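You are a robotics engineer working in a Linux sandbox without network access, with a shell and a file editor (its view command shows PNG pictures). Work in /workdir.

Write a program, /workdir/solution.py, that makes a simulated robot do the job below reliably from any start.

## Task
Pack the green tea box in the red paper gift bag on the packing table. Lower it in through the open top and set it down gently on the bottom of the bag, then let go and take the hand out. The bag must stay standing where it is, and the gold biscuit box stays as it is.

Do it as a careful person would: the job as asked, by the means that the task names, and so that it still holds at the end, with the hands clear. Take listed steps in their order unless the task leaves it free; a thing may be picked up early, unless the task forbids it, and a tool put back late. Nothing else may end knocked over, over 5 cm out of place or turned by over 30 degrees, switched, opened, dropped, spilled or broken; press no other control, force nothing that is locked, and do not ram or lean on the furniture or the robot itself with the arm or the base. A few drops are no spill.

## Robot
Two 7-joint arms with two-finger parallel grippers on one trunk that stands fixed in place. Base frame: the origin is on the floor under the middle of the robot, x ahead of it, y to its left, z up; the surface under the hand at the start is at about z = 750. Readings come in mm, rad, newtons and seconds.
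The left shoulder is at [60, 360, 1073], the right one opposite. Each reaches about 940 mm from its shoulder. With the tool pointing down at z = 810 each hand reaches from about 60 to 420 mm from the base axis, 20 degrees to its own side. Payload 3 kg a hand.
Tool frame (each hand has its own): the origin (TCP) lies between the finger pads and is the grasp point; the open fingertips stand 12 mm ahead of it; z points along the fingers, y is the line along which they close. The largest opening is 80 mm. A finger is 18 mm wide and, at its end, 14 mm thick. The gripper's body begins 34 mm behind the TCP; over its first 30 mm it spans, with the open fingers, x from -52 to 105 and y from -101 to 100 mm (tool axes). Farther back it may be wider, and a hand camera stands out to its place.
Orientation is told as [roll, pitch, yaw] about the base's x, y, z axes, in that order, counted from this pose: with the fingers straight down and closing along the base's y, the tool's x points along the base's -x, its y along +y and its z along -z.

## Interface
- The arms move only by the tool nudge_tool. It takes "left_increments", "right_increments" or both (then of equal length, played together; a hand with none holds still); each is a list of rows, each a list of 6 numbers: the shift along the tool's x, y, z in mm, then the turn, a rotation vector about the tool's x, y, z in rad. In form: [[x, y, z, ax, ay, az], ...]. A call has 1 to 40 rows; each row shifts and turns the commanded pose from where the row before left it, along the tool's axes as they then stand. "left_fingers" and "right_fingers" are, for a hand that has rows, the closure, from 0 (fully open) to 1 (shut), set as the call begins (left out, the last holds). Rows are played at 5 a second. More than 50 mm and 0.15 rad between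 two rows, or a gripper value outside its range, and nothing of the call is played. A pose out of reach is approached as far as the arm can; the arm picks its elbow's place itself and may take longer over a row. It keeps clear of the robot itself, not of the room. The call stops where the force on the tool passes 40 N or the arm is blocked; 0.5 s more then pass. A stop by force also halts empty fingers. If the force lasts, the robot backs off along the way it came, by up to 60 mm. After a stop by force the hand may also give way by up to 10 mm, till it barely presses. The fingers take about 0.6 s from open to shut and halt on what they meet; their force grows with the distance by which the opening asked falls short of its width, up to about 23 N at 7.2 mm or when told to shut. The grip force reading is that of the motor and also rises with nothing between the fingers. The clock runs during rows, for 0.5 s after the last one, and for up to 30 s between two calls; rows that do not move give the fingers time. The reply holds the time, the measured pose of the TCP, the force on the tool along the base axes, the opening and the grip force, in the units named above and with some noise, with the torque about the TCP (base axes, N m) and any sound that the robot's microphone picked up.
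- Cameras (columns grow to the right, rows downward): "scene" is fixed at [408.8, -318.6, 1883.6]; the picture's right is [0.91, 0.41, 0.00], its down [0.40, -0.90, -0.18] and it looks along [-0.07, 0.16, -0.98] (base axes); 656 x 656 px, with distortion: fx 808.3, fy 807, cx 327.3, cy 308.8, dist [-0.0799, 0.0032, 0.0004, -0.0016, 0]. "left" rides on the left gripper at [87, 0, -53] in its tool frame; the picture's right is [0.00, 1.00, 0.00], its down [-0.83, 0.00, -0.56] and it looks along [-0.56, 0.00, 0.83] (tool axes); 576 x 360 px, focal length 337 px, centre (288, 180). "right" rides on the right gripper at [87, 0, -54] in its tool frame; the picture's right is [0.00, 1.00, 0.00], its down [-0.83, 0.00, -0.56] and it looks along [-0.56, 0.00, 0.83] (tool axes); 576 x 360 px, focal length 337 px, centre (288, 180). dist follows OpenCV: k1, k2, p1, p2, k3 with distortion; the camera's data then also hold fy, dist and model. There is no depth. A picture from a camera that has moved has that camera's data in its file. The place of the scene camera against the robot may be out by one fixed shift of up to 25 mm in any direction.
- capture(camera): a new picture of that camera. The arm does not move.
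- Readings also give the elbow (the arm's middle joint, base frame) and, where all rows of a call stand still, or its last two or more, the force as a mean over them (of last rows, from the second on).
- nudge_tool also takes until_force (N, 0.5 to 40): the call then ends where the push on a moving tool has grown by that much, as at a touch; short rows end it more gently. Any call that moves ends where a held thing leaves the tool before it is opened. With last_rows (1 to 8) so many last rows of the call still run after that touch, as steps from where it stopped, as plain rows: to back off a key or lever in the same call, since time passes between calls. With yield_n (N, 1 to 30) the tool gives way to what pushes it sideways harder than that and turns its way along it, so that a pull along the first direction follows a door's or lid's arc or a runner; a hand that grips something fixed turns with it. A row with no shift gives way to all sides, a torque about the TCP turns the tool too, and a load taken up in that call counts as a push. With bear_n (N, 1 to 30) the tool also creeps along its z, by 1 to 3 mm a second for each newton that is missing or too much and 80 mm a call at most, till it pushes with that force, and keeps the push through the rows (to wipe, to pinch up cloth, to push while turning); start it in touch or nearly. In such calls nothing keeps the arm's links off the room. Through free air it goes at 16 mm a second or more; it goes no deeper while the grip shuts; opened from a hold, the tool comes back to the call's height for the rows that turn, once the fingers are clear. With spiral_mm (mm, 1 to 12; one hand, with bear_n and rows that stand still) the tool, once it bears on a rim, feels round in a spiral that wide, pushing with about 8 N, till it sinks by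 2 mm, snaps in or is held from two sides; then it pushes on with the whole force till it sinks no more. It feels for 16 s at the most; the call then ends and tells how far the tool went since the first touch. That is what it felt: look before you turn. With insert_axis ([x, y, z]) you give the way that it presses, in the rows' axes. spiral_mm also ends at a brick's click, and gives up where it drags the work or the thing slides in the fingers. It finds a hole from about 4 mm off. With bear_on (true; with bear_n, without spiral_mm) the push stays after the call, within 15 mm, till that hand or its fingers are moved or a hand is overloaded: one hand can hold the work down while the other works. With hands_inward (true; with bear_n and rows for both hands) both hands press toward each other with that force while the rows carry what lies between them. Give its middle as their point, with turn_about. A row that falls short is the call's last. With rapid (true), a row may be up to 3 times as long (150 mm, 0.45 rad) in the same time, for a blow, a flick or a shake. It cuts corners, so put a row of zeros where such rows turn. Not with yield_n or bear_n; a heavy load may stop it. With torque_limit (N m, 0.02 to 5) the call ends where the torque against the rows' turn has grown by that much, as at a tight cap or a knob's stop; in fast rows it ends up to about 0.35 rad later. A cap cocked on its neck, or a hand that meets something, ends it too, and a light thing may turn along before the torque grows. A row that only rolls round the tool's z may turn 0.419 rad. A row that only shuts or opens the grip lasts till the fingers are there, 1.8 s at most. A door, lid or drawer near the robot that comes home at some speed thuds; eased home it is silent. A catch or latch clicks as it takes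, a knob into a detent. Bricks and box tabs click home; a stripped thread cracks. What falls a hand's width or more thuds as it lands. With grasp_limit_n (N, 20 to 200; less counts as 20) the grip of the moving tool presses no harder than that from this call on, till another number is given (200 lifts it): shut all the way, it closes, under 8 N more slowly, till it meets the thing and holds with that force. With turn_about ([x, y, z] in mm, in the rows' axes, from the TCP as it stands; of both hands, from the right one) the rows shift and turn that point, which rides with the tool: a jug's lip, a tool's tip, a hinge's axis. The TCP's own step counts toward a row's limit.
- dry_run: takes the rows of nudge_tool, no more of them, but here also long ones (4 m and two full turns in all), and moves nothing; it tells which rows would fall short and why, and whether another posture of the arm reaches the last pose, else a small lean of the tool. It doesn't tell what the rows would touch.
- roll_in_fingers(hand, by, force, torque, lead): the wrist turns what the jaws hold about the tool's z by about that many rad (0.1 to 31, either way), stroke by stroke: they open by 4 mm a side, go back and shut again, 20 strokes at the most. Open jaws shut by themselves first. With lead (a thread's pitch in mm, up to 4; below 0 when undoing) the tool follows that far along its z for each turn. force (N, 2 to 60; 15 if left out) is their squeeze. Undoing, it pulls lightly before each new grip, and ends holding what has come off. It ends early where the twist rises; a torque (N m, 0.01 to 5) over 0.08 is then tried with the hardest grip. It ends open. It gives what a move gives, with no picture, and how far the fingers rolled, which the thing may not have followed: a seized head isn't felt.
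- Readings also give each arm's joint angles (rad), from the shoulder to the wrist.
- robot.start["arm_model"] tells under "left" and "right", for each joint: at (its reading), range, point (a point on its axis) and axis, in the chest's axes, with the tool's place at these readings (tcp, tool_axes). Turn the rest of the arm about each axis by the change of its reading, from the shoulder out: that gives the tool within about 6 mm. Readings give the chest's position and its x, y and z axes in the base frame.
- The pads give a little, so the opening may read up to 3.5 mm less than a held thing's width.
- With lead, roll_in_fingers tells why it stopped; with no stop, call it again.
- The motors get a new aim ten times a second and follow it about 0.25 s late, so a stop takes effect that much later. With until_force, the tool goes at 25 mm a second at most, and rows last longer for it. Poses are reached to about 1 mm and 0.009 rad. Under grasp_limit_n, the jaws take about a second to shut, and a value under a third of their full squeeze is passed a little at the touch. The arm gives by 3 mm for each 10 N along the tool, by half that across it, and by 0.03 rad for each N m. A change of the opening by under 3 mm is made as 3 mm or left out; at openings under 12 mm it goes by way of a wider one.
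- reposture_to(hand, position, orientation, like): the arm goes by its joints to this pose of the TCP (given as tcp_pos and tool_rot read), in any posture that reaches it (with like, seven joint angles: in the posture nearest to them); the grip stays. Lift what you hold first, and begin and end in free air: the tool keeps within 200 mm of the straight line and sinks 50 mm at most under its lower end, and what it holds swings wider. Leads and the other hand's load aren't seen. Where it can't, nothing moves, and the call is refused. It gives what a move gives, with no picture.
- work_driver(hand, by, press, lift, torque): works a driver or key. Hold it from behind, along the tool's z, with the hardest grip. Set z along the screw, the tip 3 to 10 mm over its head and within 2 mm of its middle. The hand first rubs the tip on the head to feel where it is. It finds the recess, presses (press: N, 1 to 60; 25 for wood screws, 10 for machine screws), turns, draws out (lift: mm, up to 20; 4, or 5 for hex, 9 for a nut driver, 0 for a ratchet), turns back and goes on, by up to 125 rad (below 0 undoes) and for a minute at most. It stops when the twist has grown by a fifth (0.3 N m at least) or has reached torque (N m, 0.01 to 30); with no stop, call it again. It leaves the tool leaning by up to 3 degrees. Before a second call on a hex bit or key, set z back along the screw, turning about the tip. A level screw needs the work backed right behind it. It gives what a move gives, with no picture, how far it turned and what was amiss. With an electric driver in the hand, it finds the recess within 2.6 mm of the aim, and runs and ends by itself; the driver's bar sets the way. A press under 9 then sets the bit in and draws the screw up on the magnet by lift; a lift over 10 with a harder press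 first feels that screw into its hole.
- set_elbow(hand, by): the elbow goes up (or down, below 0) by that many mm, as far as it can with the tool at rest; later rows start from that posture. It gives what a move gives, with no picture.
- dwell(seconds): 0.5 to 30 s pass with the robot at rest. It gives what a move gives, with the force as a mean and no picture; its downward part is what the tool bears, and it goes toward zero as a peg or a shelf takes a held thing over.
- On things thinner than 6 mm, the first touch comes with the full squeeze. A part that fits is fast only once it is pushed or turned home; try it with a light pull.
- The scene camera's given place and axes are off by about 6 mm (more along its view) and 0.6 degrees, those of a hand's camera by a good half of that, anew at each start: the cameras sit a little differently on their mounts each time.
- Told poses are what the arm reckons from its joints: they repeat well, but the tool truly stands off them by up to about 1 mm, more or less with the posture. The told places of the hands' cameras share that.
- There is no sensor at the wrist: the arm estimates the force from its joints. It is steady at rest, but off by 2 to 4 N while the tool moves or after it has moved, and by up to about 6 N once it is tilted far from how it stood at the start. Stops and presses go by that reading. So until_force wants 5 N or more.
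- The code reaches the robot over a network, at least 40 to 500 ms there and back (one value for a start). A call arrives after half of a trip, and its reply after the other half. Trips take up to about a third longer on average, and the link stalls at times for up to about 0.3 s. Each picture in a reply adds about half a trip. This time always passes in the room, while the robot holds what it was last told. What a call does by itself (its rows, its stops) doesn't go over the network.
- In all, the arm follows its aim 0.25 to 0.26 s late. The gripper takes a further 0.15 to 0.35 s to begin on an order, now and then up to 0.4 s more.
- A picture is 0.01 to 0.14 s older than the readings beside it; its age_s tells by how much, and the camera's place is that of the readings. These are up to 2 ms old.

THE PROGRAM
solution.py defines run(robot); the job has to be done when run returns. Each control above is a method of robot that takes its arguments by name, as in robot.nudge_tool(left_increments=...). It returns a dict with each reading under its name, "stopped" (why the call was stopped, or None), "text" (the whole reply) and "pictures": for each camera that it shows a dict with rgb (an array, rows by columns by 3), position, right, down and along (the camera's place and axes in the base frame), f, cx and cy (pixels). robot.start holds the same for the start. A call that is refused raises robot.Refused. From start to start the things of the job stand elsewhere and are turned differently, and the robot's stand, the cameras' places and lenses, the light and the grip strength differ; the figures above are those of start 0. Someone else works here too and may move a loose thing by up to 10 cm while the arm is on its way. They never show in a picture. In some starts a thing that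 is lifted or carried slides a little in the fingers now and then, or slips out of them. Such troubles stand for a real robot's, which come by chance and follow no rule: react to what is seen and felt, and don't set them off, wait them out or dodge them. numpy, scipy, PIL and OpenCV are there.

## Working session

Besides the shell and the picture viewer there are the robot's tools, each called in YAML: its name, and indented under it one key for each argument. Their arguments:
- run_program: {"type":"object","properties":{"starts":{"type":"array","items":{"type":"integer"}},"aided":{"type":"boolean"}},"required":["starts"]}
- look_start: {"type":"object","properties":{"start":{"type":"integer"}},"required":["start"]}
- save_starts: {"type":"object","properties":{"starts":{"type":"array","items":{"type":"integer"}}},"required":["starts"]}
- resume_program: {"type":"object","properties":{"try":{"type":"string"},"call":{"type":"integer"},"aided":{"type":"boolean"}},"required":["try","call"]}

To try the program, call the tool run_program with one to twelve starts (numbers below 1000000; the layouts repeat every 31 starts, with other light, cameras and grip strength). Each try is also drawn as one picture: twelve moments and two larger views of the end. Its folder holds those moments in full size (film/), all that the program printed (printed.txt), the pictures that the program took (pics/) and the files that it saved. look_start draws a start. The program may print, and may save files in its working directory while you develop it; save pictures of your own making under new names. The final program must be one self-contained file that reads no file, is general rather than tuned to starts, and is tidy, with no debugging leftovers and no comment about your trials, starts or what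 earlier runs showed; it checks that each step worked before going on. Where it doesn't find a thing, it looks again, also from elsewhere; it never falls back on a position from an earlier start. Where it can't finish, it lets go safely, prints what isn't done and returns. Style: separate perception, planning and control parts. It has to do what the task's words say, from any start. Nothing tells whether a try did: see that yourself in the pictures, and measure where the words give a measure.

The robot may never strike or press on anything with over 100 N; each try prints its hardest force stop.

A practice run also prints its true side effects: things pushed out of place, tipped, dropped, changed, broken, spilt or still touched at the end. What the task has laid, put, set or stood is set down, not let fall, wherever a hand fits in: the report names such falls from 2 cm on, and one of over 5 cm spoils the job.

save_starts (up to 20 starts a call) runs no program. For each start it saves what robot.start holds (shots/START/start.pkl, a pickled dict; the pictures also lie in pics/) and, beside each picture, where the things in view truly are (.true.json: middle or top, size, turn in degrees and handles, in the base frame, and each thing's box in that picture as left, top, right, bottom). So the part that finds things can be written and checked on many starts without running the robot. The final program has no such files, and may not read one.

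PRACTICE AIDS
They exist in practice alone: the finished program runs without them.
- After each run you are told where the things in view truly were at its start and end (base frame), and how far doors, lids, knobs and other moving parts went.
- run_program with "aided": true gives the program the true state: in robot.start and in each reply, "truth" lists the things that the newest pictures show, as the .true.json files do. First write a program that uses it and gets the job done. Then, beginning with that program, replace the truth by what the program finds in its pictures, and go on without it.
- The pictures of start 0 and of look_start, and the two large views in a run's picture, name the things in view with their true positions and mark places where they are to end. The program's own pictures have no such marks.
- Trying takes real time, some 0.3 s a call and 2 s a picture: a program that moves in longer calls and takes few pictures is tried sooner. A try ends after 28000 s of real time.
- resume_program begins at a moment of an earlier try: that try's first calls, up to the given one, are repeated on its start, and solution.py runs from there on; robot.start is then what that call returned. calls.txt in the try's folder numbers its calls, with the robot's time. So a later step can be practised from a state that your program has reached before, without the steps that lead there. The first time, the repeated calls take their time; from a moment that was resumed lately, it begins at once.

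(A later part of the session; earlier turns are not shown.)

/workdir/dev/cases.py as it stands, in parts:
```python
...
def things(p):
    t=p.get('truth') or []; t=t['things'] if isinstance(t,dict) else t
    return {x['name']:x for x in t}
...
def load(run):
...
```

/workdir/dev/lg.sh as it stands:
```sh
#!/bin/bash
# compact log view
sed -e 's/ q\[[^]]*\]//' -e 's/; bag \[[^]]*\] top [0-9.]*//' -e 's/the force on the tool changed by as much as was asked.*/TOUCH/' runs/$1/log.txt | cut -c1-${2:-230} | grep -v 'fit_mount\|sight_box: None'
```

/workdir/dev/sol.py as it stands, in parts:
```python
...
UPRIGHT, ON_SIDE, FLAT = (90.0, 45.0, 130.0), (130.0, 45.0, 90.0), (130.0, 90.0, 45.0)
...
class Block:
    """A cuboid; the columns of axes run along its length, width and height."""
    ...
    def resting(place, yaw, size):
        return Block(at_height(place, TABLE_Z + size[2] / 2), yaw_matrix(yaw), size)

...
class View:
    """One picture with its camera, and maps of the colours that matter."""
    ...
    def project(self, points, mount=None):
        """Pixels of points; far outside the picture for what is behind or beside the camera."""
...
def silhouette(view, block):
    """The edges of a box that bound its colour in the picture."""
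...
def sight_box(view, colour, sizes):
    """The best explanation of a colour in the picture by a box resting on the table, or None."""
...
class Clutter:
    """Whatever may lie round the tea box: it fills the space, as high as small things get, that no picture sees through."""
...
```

```bash
cd /workdir; bash dev/lg.sh 039_start4 220 | sed -n '/DROPPED/,/Move h90/p' | grep -v 'sight_box: gold'
```

```text
DROPPED
Setback: the box slipped out of the fingers.
  t58 r 14r [ 445.4 -347.8 1270.6] hd-3 ln-26 w79.9 F[-0.2, 1.4, 0.6]  
  pic4 right TRUE tea [239.0, -68.0, 772.0] y-101.0 t90
    fit_rim: [ 502.5 -347.1 1046. ] y86.7 m0.98 len985 ends275
  t63 r 14r [ 360.4    5.5 1193.8] hd-0 ln-26 w79.9 F[-1.2, -0.2, 0.8]  
  pic5 right TRUE tea [239.0, -68.0, 772.0] y-101.0 t90
    sight_box: tea [244.9 -72.5 795. ] y-11.2 m0.58 False
  t66 r 8r [ 190.8  -62.4 1153.8] hd-11 ln-26 w79.9 F[-0.1, 0.6, -1.0]  
  pic6 right TRUE tea [239.0, -68.0, 772.0] y-101.0 t90
    sight_box: tea [239.7 -64.  772.5] y-11.0 m0.95 True
Drag r gap27 ln15 [239.7 -64.  772.5] y-11.0 to [310.  -90.  772.5] y-11.0
  t73 r 4r [ 191.   -62.3 1153.8] hd-11 ln-26 w63.8 F[0.0, 0.4, -1.0]  
  t77 r 13r [254.2 -68.1 890.5] hd-11 ln15 w63.8 F[-0.1, 0.4, 1.0]  
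  pic7 right TRUE tea [239.0, -68.0, 772.0] y-101.0 t90
    refit: [239.7 -64.  772.5] y-11.0 m0.00
Setback: the tea box has moved.
  t80 r 6r [ 254.9  -67.8 1102.8] hd-11 ln15 w63.8 F[-1.3, 0.7, -0.8]  
  t86 r 14r [ 447.1 -343.9 1269.3] hd-3 ln-25 w63.8 F[-1.0, 1.9, -0.5]  
  pic8 right TRUE tea [239.0, -68.0, 772.0] y-101.0 t90
    fit_rim: [ 502.5 -346.9 1046. ] y86.7 m0.98 len985 ends275
    sight_box: tea [322.  -95.6 815. ] y50.0 m0.27 False
  t91 r 14r [ 187.3  -52.6 1132.4] hd-11 ln-26 w63.8 F[0.3, 0.7, -0.1]  
  pic9 right TRUE tea [239.0, -68.0, 772.0] y-101.0 t90
    sight_box: tea [239.9 -64.  772.5] y-11.1 m0.89 True
  t100 r 8r [ 364.9  -64.5 1136.5] hd-0 ln-26 w63.8 F[-0.7, 1.4, 0.0]  
  pic10 right TRUE tea [239.0, -68.0, 772.0] y-101.0 t90
  t105 r 14r [ 183.9  115.7 1136.9] hd0 ln-26 w63.8 F[1.0, 0.4, 0.5]  
  pic11 right TRUE tea [239.0, -68.0, 772.0] y-101.0 t90
  t110 r 14r [   5.3  -65.2 1136.1] hd0 ln-25 w63.8 F[-1.0, 1.4, 1.9]  
  pic12 right TRUE tea [239.0, -68.0, 772.0] y-101.0 t90
  t115 r 20r [ 240.5 -189.3 1135.6] hd-90 ln-25 w63.8 F[-0.4, 1.4, 0.4]  
  pic13 right TRUE tea [239.0, -68.0, 772.0] y-101.0 t90
Drag r gap25 ln-15 [239.9 -64.  772.5] y-11.1 to [310.  -90.  772.5] y-11.1
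  t123 r 13r [250.5 -51.4 890.9] hd-131 ln-15 w63.8 F[0.1, 0.7, 1.9]  
  pic14 right TRUE tea [239.0, -68.0, 772.0] y-101.0 t90
    refit: [239.6 -68.6 772.5] y-11.0 m0.90
  t127 r 14r [239.6 -69.5 828.3] hd-131 ln-15 w63.8 F[-1.7, 0.2, 1.3]  
  t132 r 19r [236.3 -72.9 809.2] hd-131 ln-15 w63.8 F[-0.7, -0.5, 1.7] stopped in row 16 (right hand): TOUCH
  t133 r 24r [238.1 -74.  809.3] hd-131 ln-15 w63.8 F[-1.0, -0.3, 1.3] stopped in row 3 (right hand): the force on the tool passed its limit at 40 N (the readings are from after the 
Setback: a move of the right hand ended early (stopped in row 3 (right hand): the force on the tool passed its limit at 40 N (the readings are from after the stop); the commanded pose is now the measured one).
  t136 r 8r [ 237.9  -74.6 1102.7] hd-131 ln-15 w63.8 F[0.1, -1.4, -1.3]  
  t142 r 14r [ 557.8 -350.2 1268.7] hd177 ln-26 w63.8 F[-1.8, 1.0, 0.7]  
  pic15 right TRUE tea [240.0, -69.0, 772.0] y-101.0 t90
    fit_rim: [ 501.4 -351.4 1046. ] y86.7 m0.98 len985 ends275
  t147 r 14r [ 294.5  -73.  1134.5] hd169 ln-26 w63.8 F[-0.5, -0.2, 0.8]  
  pic16 right TRUE tea [240.0, -69.0, 772.0] y-101.0 t90
    sight_box: tea [239.  -69.5 772.5] y-10.9 m0.98 True
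Drag r gap33 ln-15 [239.  -69.5 772.5] y-10.9 to [310.  -90.  772.5] y-10.9
  t155 r 13r [255.1 -72.3 890.6] hd169 ln-15 w63.8 F[-0.2, -0.5, 2.1]  
  pic17 right TRUE tea [240.0, -69.0, 772.0] y-101.0 t90
    refit: [240.  -69.  772.5] y-11.5 m0.95
  t159 r 13r [239.8 -68.9 829.5] hd168 ln-15 w63.8 F[0.6, 0.4, 2.7]  
  t163 r 20r [235.  -67.7 809.3] hd168 ln-15 w63.8 F[-1.7, 1.2, 1.8] stopped in row 17 (right hand): TOUCH
  t169 r 24r [302.4 -87.8 808.3] hd168 ln-15 w63.8 F[-13.1, 3.9, 21.2]  
  t172 r 8r [327.7 -95.1 885.2] hd169 ln-15 w63.8 F[-0.8, 0.4, -0.5]  
  t174 r 6r [ 328.   -96.1 1103.2] hd169 ln-14 w63.8 F[-1.0, -0.3, -0.6]  
  t176 r 8r [ 364.8  -99.9 1132.2] hd169 ln-26 w63.8 F[-1.5, 0.8, 0.3]  
  pic18 right TRUE tea [308.0, -89.0, 772.0] y-102.0 t90
    sight_box: tea [308.6 -90.3 772.5] y-11.5 m0.97 True
Drag r gap32 ln-15 [308.6 -90.3 772.5] y-11.5 to [340.  -60.  772.5] y-11.5
  t184 r 13r [323.4 -92.6 891.4] hd168 ln-15 w63.8 F[-1.4, 1.3, 1.3]  
  pic19 right TRUE tea [308.0, -89.0, 772.0] y-102.0 t90
    refit: [308.7 -89.8 772.5] y-11.6 m0.95
  t188 r 14r [308.8 -88.9 829.3] hd168 ln-15 w63.8 F[0.7, -0.4, 0.5]  
  t192 r 20r [303.5 -88.2 809.2] hd168 ln-15 w63.8 F[-0.2, 0.7, 1.9] stopped in row 16 (right hand): TOUCH
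  t196 r 16r [334.2 -59.  808.5] hd168 ln-15 w63.5 F[-5.7, -1.5, 18.6]  
  t199 r 8r [355.1 -62.  885.3] hd169 ln-15 w63.8 F[-1.2, 0.7, -0.6]  
  t201 r 6r [ 354.7  -61.5 1102.7] hd168 ln-15 w63.8 F[-0.2, 1.6, -1.3]  
  t204 r 8r [ 393.9  -71.5 1133.2] hd169 ln-25 w63.8 F[-1.0, 0.8, -0.7]  
  pic20 right TRUE tea [338.0, -62.0, 772.0] y-102.0 t90
    sight_box: tea [338.4 -63.3 772.5] y-11.8 m0.97 True
Tip r gap42 ln0 [338.4 -63.3 772.5] y-11.8 to [354.7  15.1 795. ] y-11.8
  t209 r 4r [ 393.7  -71.  1133.2] hd169 ln-25 w79.9 F[-0.6, -0.1, -1.1]  
  t213 r 13r [334.8 -77.1 890.1] hd168 ln-0 w79.9 F[-1.0, 0.3, 1.8]  
  pic21 right TRUE tea [338.0, -62.0, 772.0] y-102.0 t90
    refit: [338.7 -63.2 772.5] y-12.1 m1.00
  t218 r 17r [336.6 -77.4 806. ] hd168 ln0 w79.9 F[-0.7, 1.9, 1.6]  
  t227 r 40r [363.8  49.3 849.6] hd168 ln-0 w79.9 F[-0.9, 0.3, -0.9]  
  t231 r 14r [363.5  49.4 918.5] hd168 ln-0 w79.9 F[-0.5, -0.9, -3.1]  
    plan_giving_way: [ 375.4  413.7 1326. ]
  t233 l 9r [ 375.1  413.7 1326.3] hd-178 ln-0 w80.0 F[-0.4, -0.1, -0.8]  
  t236 r 6r [ 362.3   48.7 1129.1] hd168 ln0 w79.9 F[-0.4, 0.3, -0.7]  
  t238 r 8r [ 409.2    3.6 1153.7] hd168 ln-26 w79.9 F[0.4, 1.3, 0.2]  
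  pic22 right TRUE tea [355.0, 12.0, 795.0] y-102.0 t90
    sight_box: tea [355.6  11.3 795. ] y-12.6 m0.97 True
Move h90 r ln-45 o45 w70 gap31 to [347.6   5. ]
```

View /workdir/runs/039_start8/film.png

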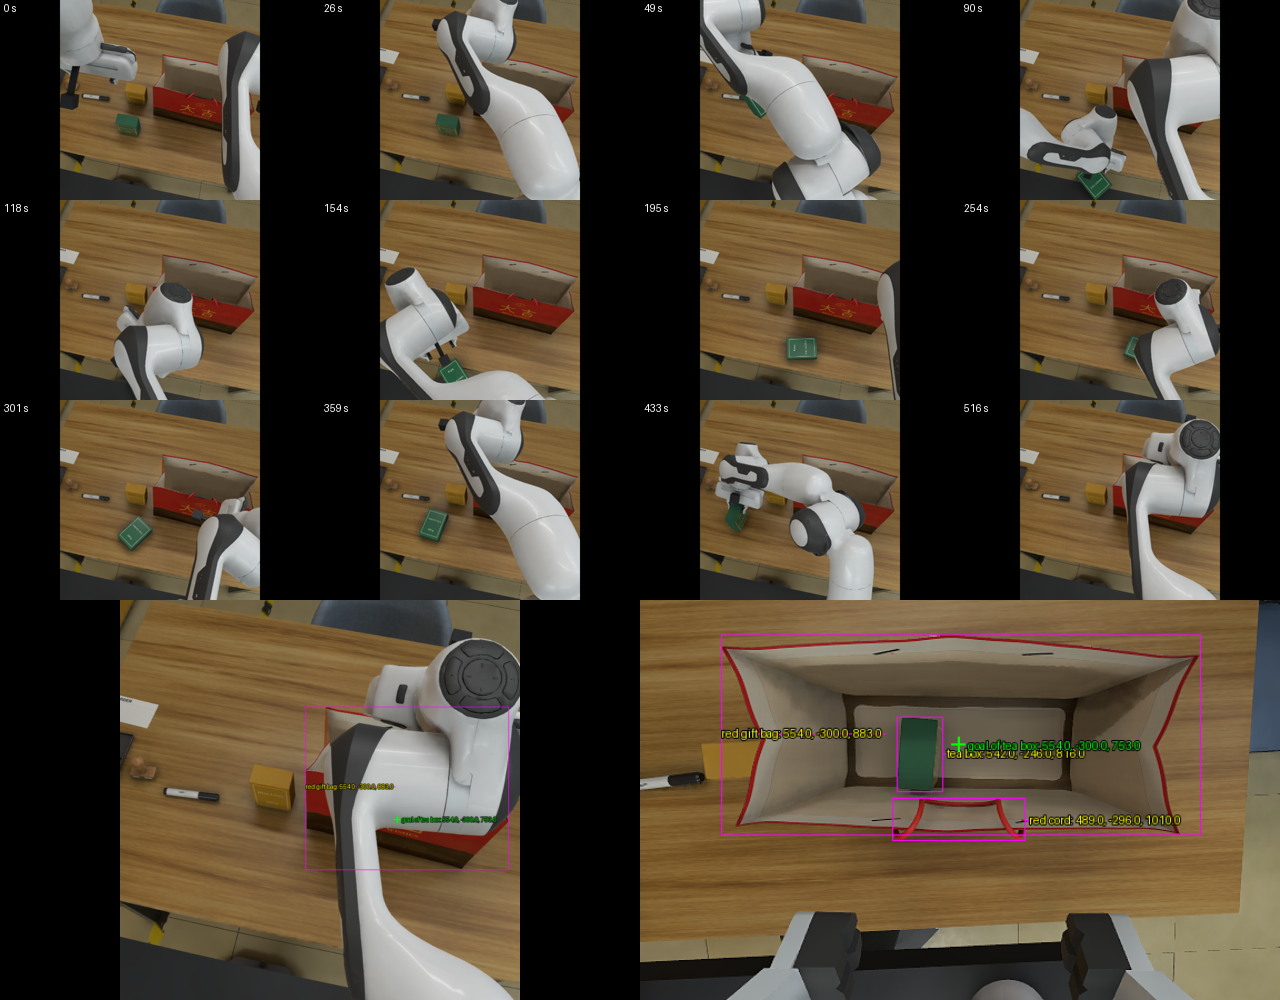

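```bash
cd /workdir; bash dev/lg.sh 039_start8 170 | sed -n '/DROPPED/,/Move h90/p' | grep -B4 -A1 'passed its limit' | grep -v Setback; echo; bash dev/lg.sh 039_start11 200 | sed -n '/DROPPED/,/no arm/p'; bash dev/lg.sh 039_start0 200 | grep -B12 'fell short'; cat dev/cases.py
```

```text
  pic8 left TRUE tea [181.0, -94.0, 768.0] y143.0 t93
    refit: [180.  -92.7 772.5] y52.1 m0.78
  t94 l 14r [188.1 -93.8 827.2] hd172 ln-30 w64.1 F[2.9, 0.0, 3.6]  
  t98 l 19r [175.3 -92.2 805.2] hd172 ln-30 w64.1 F[2.4, -0.8, 3.2] stopped in row 19 (left hand): TOUCH
  t101 l 40r [ 193.3 -108.5  806.1] hd163 ln-30 w64.1 F[2.0, -0.7, 4.6] stopped in row 10 (left hand): the force on the tool passed its limit at 40 N (the readings are fr
  t103 l 8r [ 193.2 -107.2 1102.8] hd162 ln-30 w64.1 F[2.1, 0.3, 2.4]  
--
  pic11 right TRUE tea [190.0, -110.0, 769.0] y131.0 t93
    refit: [ 189.3 -108.4  772.5] y40.9 m0.84
  t130 r 13r [ 196.5 -111.2  828. ] hd161 ln-30 w64.1 F[1.3, -1.2, 1.5]  
  t135 r 19r [ 185.2 -106.4  806.7] hd161 ln-30 w64.1 F[0.2, 0.9, 3.5] stopped in row 19 (right hand): TOUCH
  t137 r 40r [200.2 -91.8 806.9] hd170 ln-30 w63.8 F[1.2, -0.5, 4.0] stopped in row 8 (right hand): the force on the tool passed its limit at 40 N (the readings are from 
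  t139 r 8r [ 199.6  -91.6 1102.4] hd170 ln-30 w64.1 F[2.9, -0.1, 1.3]  
--
    refit: [ 341.1 -264.7  772.5] y78.4 m1.00
  t265 r 13r [ 343.1 -256.4  827.4] hd-102 ln-30 w64.1 F[1.3, 1.0, 2.2]  
  t268 r 19r [ 341.5 -266.4  809.9] hd-102 ln-30 w64.1 F[-1.0, 1.0, 4.3] stopped in row 15 (right hand): TOUCH
  t277 r 40r [ 360.7 -121.7  809.4] hd-46 ln-30 w64.4 F[0.4, -7.9, 26.2]  
  t282 r 24r [370.9 -41.2 810. ] hd-16 ln-30 w64.1 F[0.4, -2.1, 1.7] stopped in row 23 (right hand): the force on the tool passed its limit at 40 N (the readings are from
  t285 r 8r [ 371.3  -41.6 1102. ] hd-16 ln-30 w64.1 F[0.3, -0.8, 1.7]  

DROPPED
Setback: the box slipped out of the fingers.
  t84 r 14r [ 556.4 -404.4 1268.7] hd177 ln-26 w79.8 F[0.3, -0.9, 0.2]  
  pic8 right TRUE tea [529.0, -163.0, 772.0] y-173.0 t90
    fit_rim: [ 501.5 -415.7 1046. ] y87.6 m0.96 len910 ends200
    sight_box: tea [ 516.1 -170.2  815. ] y6.5 m0.44 True
  t89 r 14r [ 497.6 -113.1 1193.4] hd180 ln-26 w79.8 F[1.3, -0.3, 1.8]  
  pic9 right TRUE tea [529.0, -163.0, 772.0] y-173.0 t90
    sight_box: tea [ 531.5 -165.2  772.5] y-83.2 m0.96 True
  t92 r 8r [ 587.2 -159.  1133.3] hd-173 ln-25 w79.8 F[0.4, 1.5, 1.9]  
  pic10 right TRUE tea [529.0, -163.0, 772.0] y-173.0 t90
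    sight_box: tea [ 530.9 -164.7  772.5] y-83.3 m0.97 True
    sight_box: gold [ 595.2 -123.1  815. ] y-85.8 m0.80 True
  t98 r 14r [ 710.1 -109.1 1136.5] hd-90 ln-26 w79.8 F[-1.0, -1.0, 1.6]  
  pic11 right TRUE tea [529.0, -163.0, 772.0] y-173.0 t90
    plan_giving_way: [ 380.   353.9 1326. ]
  t101 l 9r [ 380.   353.9 1326.2] hd-130 ln-0 w80.0 F[1.0, -0.7, -0.3]  
  t105 r 14r [ 531.5   70.7 1135.2] hd-90 ln-26 w79.8 F[1.6, -0.7, 0.7]  
  pic12 right TRUE tea [529.0, -163.0, 772.0] y-173.0 t90
  t109 r 14r [ 351.7 -110.4 1134.9] hd-90 ln-26 w79.8 F[0.6, 0.5, 1.9]  
  pic13 right TRUE tea [529.0, -163.0, 772.0] y-173.0 t90
  t113 r 14r [ 531.5 -289.2 1136.4] hd-90 ln-26 w79.8 F[-0.6, -0.3, 2.4]  
  pic14 right TRUE tea [529.0, -163.0, 772.0] y-173.0 t90
Setback: no arm finds a way to take the box into the bag.
    refit: [281.5  67.9 795. ] y-8.5 m1.00
  t129 r 18r [326.7  60.6 817.4] hd171 ln-45 w70.6 F[-0.3, 0.0, -0.7]  
  pic14 right TRUE tea [282.0, 68.0, 795.0] y81.0 t90
    sight_held_box: d[-1.   0.1  1.3] swing0.4
  t131 r 5r [327.   60.4 817.5] hd171 ln-45 w44.2 F[-0.6, 0.3, -0.2]  
  t140 r 40r [ 299.7   50.3 1019. ] hd131 ln36 w44.2 F[1.1, -1.9, -0.2]  
  t144 r 15r [297.1  48.9 875.6] hd126 ln45 w44.2 F[-0.4, -1.9, -0.4]  
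  pic15 right TRUE tea [311.0, 31.0, 830.0] y127.0 t180
    sight_held_box: d[-1.3  0.5  1. ] swing-0.6
  t147 r 14r [297.   49.4 860.7] hd127 ln45 w44.2 F[0.0, -0.8, 2.1] stopped in row 13 (right hand): TOUCH
  t149 r 4r [297.   49.4 860.7] hd127 ln45 w56.2 F[0.0, -0.9, 1.9]  
  t150 r 4r [279.2  73.4 890.5] hd127 ln45 w56.2 F[-0.1, -1.7, 2.3]  TEXT time: 150.2 | left_tcp_pos: [365.6, 264.8, 1326.4] | left_tool_rot: [-0.002, 0.0, 1.698] | left_wrist_force: [0.5, 1.0, 0.2] |
Setback: a move of the right hand ended early (the arm fell short).
"""Logged hand pictures with the true tea box."""
import sys,pickle,glob,os; sys.path.insert(0,'dev')
import sol
from sol import *
def things(p):
    t=p.get('truth') or []; t=t['things'] if isinstance(t,dict) else t
    return {x['name']:x for x in t}
def tool_of(st,h): return Frame(np.array(st[h+'_tcp_pos']),Rotation.from_euler('xyz',st[h+'_tool_rot']).as_matrix()@TOOL_AT_ZERO)
def load(run):
    P=pickle.load(open(run+'/pics.pkl','rb')); s=run.split('start')[1]; M={}
    if os.path.exists(f'shots/{s}/start.pkl'):
        d=pickle.load(open(f'shots/{s}/start.pkl','rb'))
        for h in HANDS: M[h]=fit_mount(View(d['pictures'][h],True,np.zeros(6)),tool_of(d,h),d[h+'_gripper_width'])
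    for p in P:
        h=p['cam']
        if h in HANDS and M.get(h) is None and p['state'][h+'_gripper_width']>78:
            M[h]=fit_mount(View(p,True,np.zeros(6)),tool_of(p['state'],h),p['state'][h+'_gripper_width'])
    for p in P: p['mount']=M.get(p['cam']) if M.get(p['cam']) is not None else np.zeros(6)
    return P
if __name__=='__main__':
    out=[]
    for run in sorted(sum((glob.glob(f'runs/{a}*') for a in sys.argv[2:]),[])):
        if not os.path.exists(run+'/pics.pkl'): continue
        last=None;n=0
        for k,p in enumerate(load(run)):
            t=things(p).get('tea box')
            if not t or p['cam']=='scene': continue
            st=p['state']; h=p['cam']; z=t['centre'][2]-750
            size={65:UPRIGHT,66:UPRIGHT,45:ON_SIDE,22:FLAT,23:FLAT}.get(round(z))
            if not size or st[h+'_tcp_pos'][2]<1100: continue
            v=View(p,True,p['mount']); b=Block.resting(t['centre'],0,(100,100,size[2]))
            if not v.shows(v.project(b.corners)).all(): continue
            key=(tuple(t['centre']),tuple(np.round(np.array(st[h+'_tcp_pos'])/20)))
            if key in [o[4] for o in out if o[0]==run] or sum(o[0]==run and o[4][0]==key[0] for o in out)>=(4 if size==FLAT else 1): continue
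            out.append((run,k,p,(t['centre'],size,t['yaw']),key))
    pickle.dump(out,open(sys.argv[1],'wb')); print(len(out),sum(o[3][1]==FLAT for o in out))
```

```bash
cd /workdir; cat > dev/t_clut.py <<'EOF'
"""t_clut.py run first last : draw the clutter made from those pictures"""
import sys; sys.path.insert(0,'dev')
from cases import *
run='runs/'+sys.argv[1]; P=load(run); a,b=int(sys.argv[2]),int(sys.argv[3])
views=[View(p,True,p['mount']) for p in P[a:b+1]]
seen=max((s for s in (sight_box(v,v.green,(UPRIGHT,ON_SIDE,FLAT)) for v in views) if s),key=lambda s:s.match); tea=seen.block
c=Clutter(views,tea)
img=np.zeros(c.rooms[0].shape+(3,),np.uint8)
for r in c.rooms: img+=(r>0).astype(np.uint8)[...,None]*60
img=cv2.resize(img,None,fx=3,fy=3,interpolation=cv2.INTER_NEAREST)
px=lambda p:np.round(((p[...,:2]-c.corner)/c.CELL*3+1)[...,::-1]).astype(np.int32)
cv2.polylines(img,[cv2.convexHull(px(tea.corners))],True,(0,255,0),1)
for x in range(200,1200,200): cv2.line(img,tuple(px(np.array([x,-1050.]))),tuple(px(np.array([x,1050.]))),(255,120,0),1)
for y in range(-1000,1001,200): cv2.line(img,tuple(px(np.array([100.,y]))),tuple(px(np.array([1200.,y]))),(255,120,0) if y else (0,0,255),1)
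img=img[::-1,::-1]
ims=[cv2.resize(p['rgb'][...,::-1],(420,262)) for p in P[a:b+1]][-6:]
ims+=[ims[0]*0]*(-len(ims)%3)
cv2.imwrite('dev/m.png',np.vstack([img]+[np.hstack(ims[i:i+3]) for i in range(0,len(ims),3)]))
EOF
python3 dev/t_clut.py 039_start11 8 14; grep -B1 'fell short' runs/039_start0/log.txt | cut -c1-300; grep 'TEXT' runs/039_start0/log.txt | cut -c1-200;  ls runs/039_start0; tail -n +50 runs/039_start0/calls.txt | head -12
```

```text
  t150 r 4r [279.2  73.4 890.5] hd127 ln45 w56.2 F[-0.1, -1.7, 2.3] q[-0.7, -0.91, 1.93, 2.11, 0.2, 1.16, 1.99]  TEXT time: 150.2 | left_tcp_pos: [365.6, 264.8, 1326.4] | left_tool_rot: [-0.002, 0.0, 1.698] | left_wrist_force: [0.5, 1.0, 0.2] | left_torque: [-0.16, 0.1, -0.03] | left_gripper_width: 
Setback: a move of the right hand ended early (the arm fell short).
  t41 r 4r [ 317.5  -36.1 1212.2] hd-109 ln22 w79.9 F[0.0, 0.4, -1.0] q[0.62, -0.48, -0.01, 2.28, 0.66, 1.44, -0.86]  TEXT time: 41.3 | left_tcp_pos: [233.0, 90.5, 1325.7] | left_tool_rot: [0.003, -0.
  t150 r 4r [279.2  73.4 890.5] hd127 ln45 w56.2 F[-0.1, -1.7, 2.3] q[-0.7, -0.91, 1.93, 2.11, 0.2, 1.16, 1.99]  TEXT time: 150.2 | left_tcp_pos: [365.6, 264.8, 1326.4] | left_tool_rot: [-0.002, 0.0, 
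calls.txt
film
film.png
log.txt
pics
pics.pkl
printed.txt
solution.py
50 129.4 s capture
51 131.4 s nudge_tool
52 140.1 s nudge_tool
53 144.0 s nudge_tool
54 144.1 s capture
55 147.4 s nudge_tool
56 149.0 s nudge_tool
57 150.2 s nudge_tool
58 152.2 s nudge_tool
59 158.2 s nudge_tool
60 158.3 s capture
61 161.2 s nudge_tool
```

View /workdir/dev/m.png

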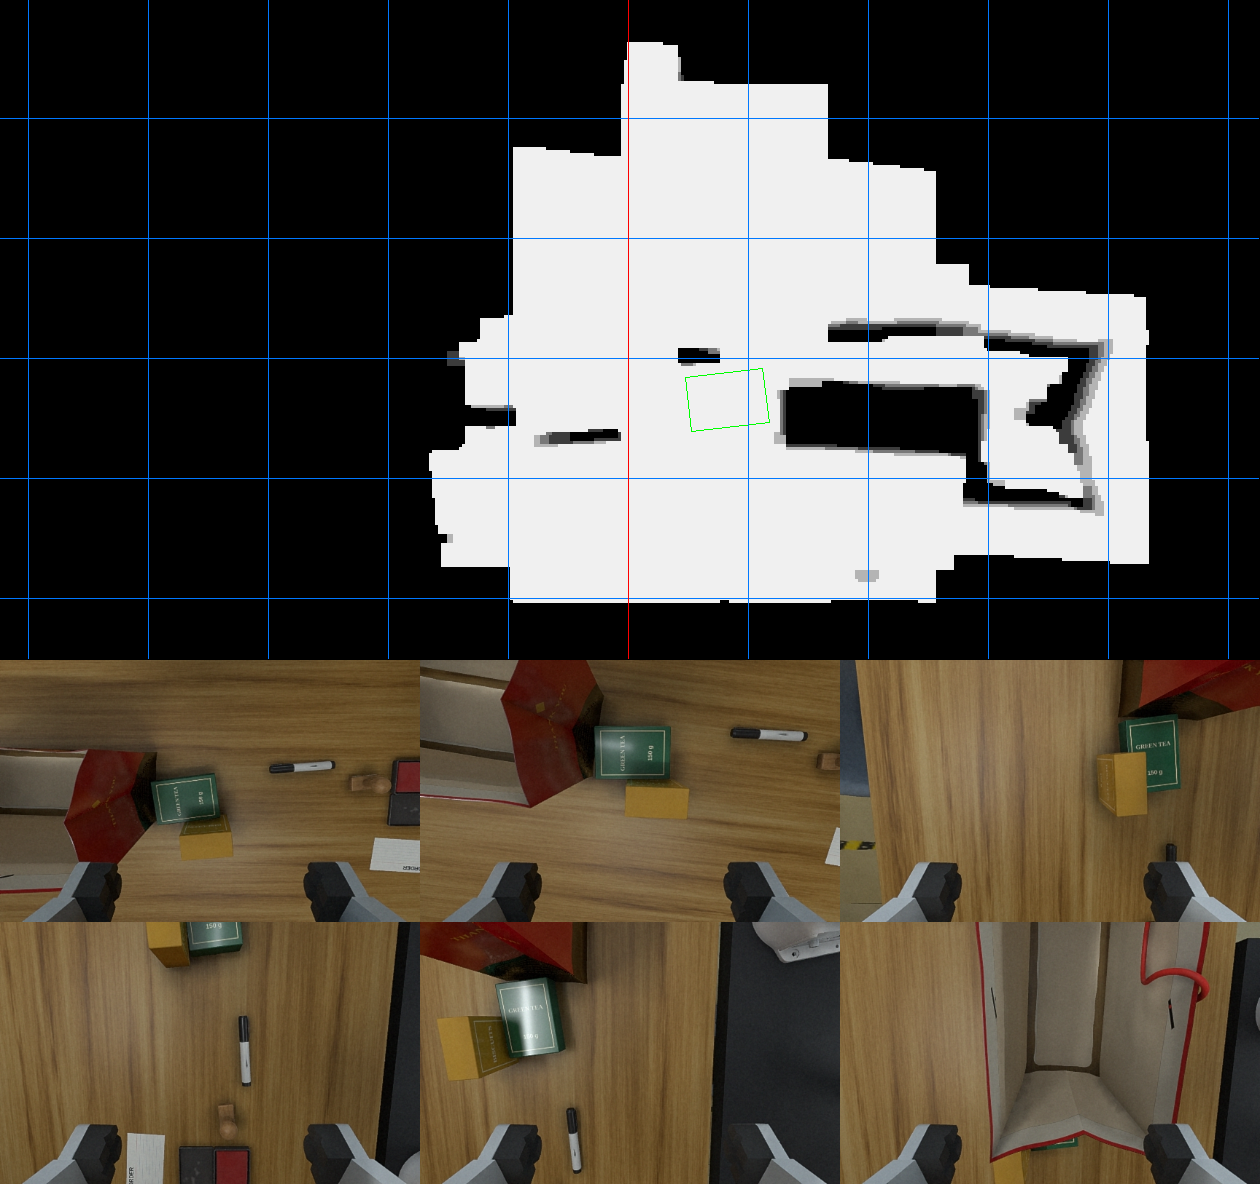

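```bash
cd /workdir; for r in 032 033 034 035; do echo == $r; cut -c1-200 runs/${r}_start32/printed.txt | head -20; grep -A14 '^def run(robot):' runs/${r}_start32/solution.py | tail -3 | cut -c1-250;  grep 'body.play' runs/${r}_start32/solution.py | tail -2 | cut -c1-200; done
```

```text
== 032
(0, 0, 0, 56, 5, 0) touch 0.7 [-0.4, 0.2, 2.9] pressed 0.0 [-3.1, 5.3, 16.0] [-0.3, -1.1, 1.2] stopped in row 20 (left hand): the force on the tool passed its limit at 40 N (the readings are from afte
(90, 0, 0, 80, 5, 60) touch 0.5 [-0.8, 0.2, 1.5] pressed 0.0 [-2.6, 1.0, 11.9] [-2.3, -0.4, 1.8] stopped in row 14 (left hand): the force on the tool passed its limit at 40 N (the readings are from af
no plan
(90, -30, -30, 70, 3, 45) touch 0.5 [-1.2, -0.1, -0.2] pressed 0.1 [-1.2, -1.1, 8.0] [-0.5, -6.8, 14.1] None miss [-15.  -8.] -22 772.0
no plan
(0, 0, 45, 30, 7, 60) touch 0.4 [-0.5, 0.6, 0.5] pressed -0.2 [-5.3, 6.1, 18.9] [-1.4, 1.3, 1.3] stopped in row 7 (left hand): the force on the tool passed its limit at 40 N (the readings are from aft
        body.set_fingers(hand, opening)
        m = plan_travel(body.stance(hand), p0.shifted(25 * UP), [], floor=TABLE_Z + 150 if k else TRAVEL_Z)
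        if not m: print("no plan"); continue
        s = body.play(hand, [p0.shifted(-8 * UP)], TOUCH_PACE, until_force=6.0); zt = body.pose(hand).point[2] - p0.point[2]; F0 = body.readings[hand + "_wrist_force"]
        s2 = body.play(hand, [p1], (8.0, 0.06)); F2 = body.readings[hand + "_wrist_force"]
== 033
(0, 0, 0, 56, 10, 0) touch 0.6 [-0.1, 0.6, 2.1] pressed 0.3 [-1.8, 2.3, 9.4] [-1.4, 0.5, -0.4] stopped in row 4 (left hand): the force on the tool passed its limit at 40 N (the readings are from after
(90, 0, 0, 80, 10, 60) touch 0.4 [0.1, 0.5, 0.4] pressed 0.0 [-2.0, 0.6, 10.4] [-0.6, 0.4, 1.5] stopped in row 10 (left hand): the force on the tool passed its limit at 40 N (the readings are from aft
(0, 30, 40, 60, 10, -60) touch 0.5 [-0.7, 0.2, 2.0] pressed -0.2 [-2.1, 4.1, 11.3] [1.1, 2.7, 6.7] None miss [50.  3.] 33 772.0
(90, -30, -30, 80, 10, 45) touch 0.4 [-0.5, -0.3, 0.5] pressed 0.1 [3.0, -2.7, 9.1] [-0.3, -6.1, 16.3] None miss [-2. -1.] -1 772.0
no plan
(0, 0, 45, 60, 14, 60) touch 0.6 [0.7, 0.1, 1.7] pressed 0.1 [-3.1, 2.4, 12.9] [-0.6, -0.2, 1.1] stopped in row 4 (left hand): the force on the tool passed its limit at 40 N (the readings are from aft
(90, 0, 30, 80, 7, -80) touch 0.5 [-1.6, 0.6, -0.1] pressed 0.2 [-3.6, 2.2, 7.1] [-0.1, 0.3, 1.5] stopped in row 5 (left hand): the force on the tool passed its limit at 40 N (the readings are from af
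(90, 0, 0, 80, 14, 80) touch 0.4 [-0.9, 0.4, 1.4] pressed -0.1 [-4.9, 3.1, 14.3] [-0.2, -1.4, 1.9] stopped in row 5 (left hand): the force on the tool passed its limit at 40 N (the readings are from a
        body.set_fingers(hand, opening)
        m = plan_travel(body.stance(hand), p0.shifted(25 * UP), [], floor=TRAVEL_Z)
        if not m: print("no plan"); continue
        s = body.play(hand, [p0.shifted(-8 * UP)], TOUCH_PACE, until_force=6.0); zt = body.pose(hand).point[2] - p0.point[2]; F0 = body.readings[hand + "_wrist_force"]
        s2 = body.play(hand, [p1.raised_to(body.pose(hand).point[2])], (6.0, 0.06), bear_n=press); F2 = body.readings[hand + "_wrist_force"]
== 034
(0, 5, 3, 0) [-2.1, 1.8, 4.8] stopped in row 25 (left hand): the force on the to 5.6s gone [-53.2 -40.1   0.5] miss [95. 71.] 0 772.0
(0, 5, 6, 0) [-1.5, 1.1, 3.6] stopped in row 8 (left hand): the force on the too 2.3s gone [-31.4 -23.3   0.3] miss [85. 64.] 0 772.0
(0, 10, 3, 0) [3.1, -0.4, 9.2]  7.9s gone [-83.7 -65.5   0.2] miss [5. 3.] 0 772.0
(0, 10, 1.5, 0) [-5.0, -4.4, 9.7]  15.8s gone [72.1 77.9  0.2] miss [-7. -9.] 0 772.0
(0, 3, 5, 0) [-1.7, 0.8, 1.1] stopped in row 8 (left hand): the force on the too 2.2s gone [-20.4 -20.9   0.6] miss [69. 67.] 0 772.0
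(0, 6, 3, 40) [0.9, 4.4, 6.8]  7.4s gone [-68.4 -66.3   0.2] miss [25. 32.] -22 772.0
(15, 8, 6, -40) [-1.8, -1.0, 6.8]  3.1s gone [54.9 48.7  0.3] miss [-29. -15.] 25 772.0
(15, 8, 6, 0) [3.2, 4.9, 12.7]  3.5s gone [-47.8 -64.1  -0.2] miss [7. 5.] -1 772.0
time: 250.5
left_tcp_pos: [413.2, -24.1, 808.7]
left_tool_rot: [-0.002, -0.265, -0.028]
left_wrist_force: [3.2, 4.9, 12.7]
left_torque: [0.04, 0.15, 0.1]
left_gripper_width: 79.7
left_grip_force: 0.1
left_joint angles: [0.295, 0.457, 0.475, 2.32, -1.108, 0.414, 1.709]
left_elbow: [244.9, 264.1, 1324.0]
right_tcp_pos: [379.4, -429.4, 1326.1]
right_tool_rot: [0.004, -0.002, -0.518]
right_wrist_force: [0.9, -2.7, -0.9]
        if first: body.move(hand, plan_travel(body.stance(hand), p0.shifted(15 * UP), []).waypoints); first = False
        else: body.move(hand, [p0.shifted(60 * UP), p0.shifted(15 * UP)], GENTLE_PACE)
        s = body.play(hand, [p0.shifted(-8 * UP)], TOUCH_PACE, until_force=6.0); t0 = body.readings["time"]
        s = body.play(hand, [p0.shifted(-8 * UP)], TOUCH_PACE, until_force=6.0); t0 = body.readings["time"]
        s2 = body.play(hand, [p1.raised_to(body.pose(hand).point[2])], (speed, 0.06), bear_n=press); F2 = body.readings[hand + "_wrist_force"]
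== 035
(15, 15, 4, 0) [6.3, 4.0, 20.3]  6.7s gone [-89.8 -64.9  -0.1] miss [7. 1.] -1 772.0
(15, 15, 4, 40) [-3.5, -3.5, 11.1]  6.2s gone [73.3 75.8  0.1] miss [ -3. -12.] -9 772.0
(15, 15, 4, -40) [2.0, -0.5, 17.1]  5.9s gone [-74.5 -67.9  -0.1] miss [3. 1.] 2 772.0
(15, 20, 4, 40) [-2.8, -2.6, 18.6]  6.4s gone [79.1 76.8 -0.1] miss [-2. -8.] -7 772.0
Traceback (most recent call last):
  File "solution.py", line 1584, in run
    body.move(hand, [body.pose(hand).shifted(80 * UP)], GENTLE_PACE)
    ~~~~~~~~~^^^^^^^^^^^^^^^^^^^^^^^^^^^^^^^^^^^^^^^^^^^^^^^^^^^^^^^
  File "solution.py", line 1223, in move
    raise Setback(f"a move of the {hand} hand ended early ({stopped})")
<run_path>.Setback: a move of the left hand ended early (the arm fell short)
        if first: body.move(hand, plan_travel(body.stance(hand), p0.shifted(15 * UP), []).waypoints); first = False
        else: body.move(hand, [p0.shifted(60 * UP), p0.shifted(15 * UP)], GENTLE_PACE)
        s = body.play(hand, [p0.shifted(-8 * UP)], TOUCH_PACE, until_force=6.0); t0 = body.readings["time"]
        s = body.play(hand, [p0.shifted(-8 * UP)], TOUCH_PACE, until_force=6.0); t0 = body.readings["time"]
        s2 = body.play(hand, [p1.raised_to(body.pose(hand).point[2])], (speed, 0.06), bear_n=press); F2 = body.readings[hand + "_wrist_force"]
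```

```bash
cd /workdir; cat > /tmp/v.py <<'EOF'
import sys; sys.path.insert(0,'dev')
from cases import *
out=[]
for run,k in (('039_start4',7),('039_start4',14),('039_start8',8),('039_start8',11)):
    p=load('runs/'+run)[k]; v=View(p,True,p['mount']); t=things(p)['tea box']
    b=Block.resting(t['centre'],np.radians(t['yaw']+90),FLAT); im=p['rgb'][...,::-1].copy()
    for q in v.project(b.corners): cv2.circle(im,tuple(np.round(q).astype(int)),3,(0,0,255),-1)
    for q in silhouette(v,b).pixels[::3]: cv2.circle(im,tuple(np.round(q).astype(int)),1,(255,0,255),-1)
    cv2.line(im,(0,v.free_rows),(576,v.free_rows),(255,0,0))
    out.append(np.hstack([im,cv2.cvtColor((v.green*255).astype(np.uint8),cv2.COLOR_GRAY2BGR)]))
cv2.imwrite('dev/m.png',np.vstack(out))
EOF
python3 /tmp/v.py
```

```text
(no output)
```

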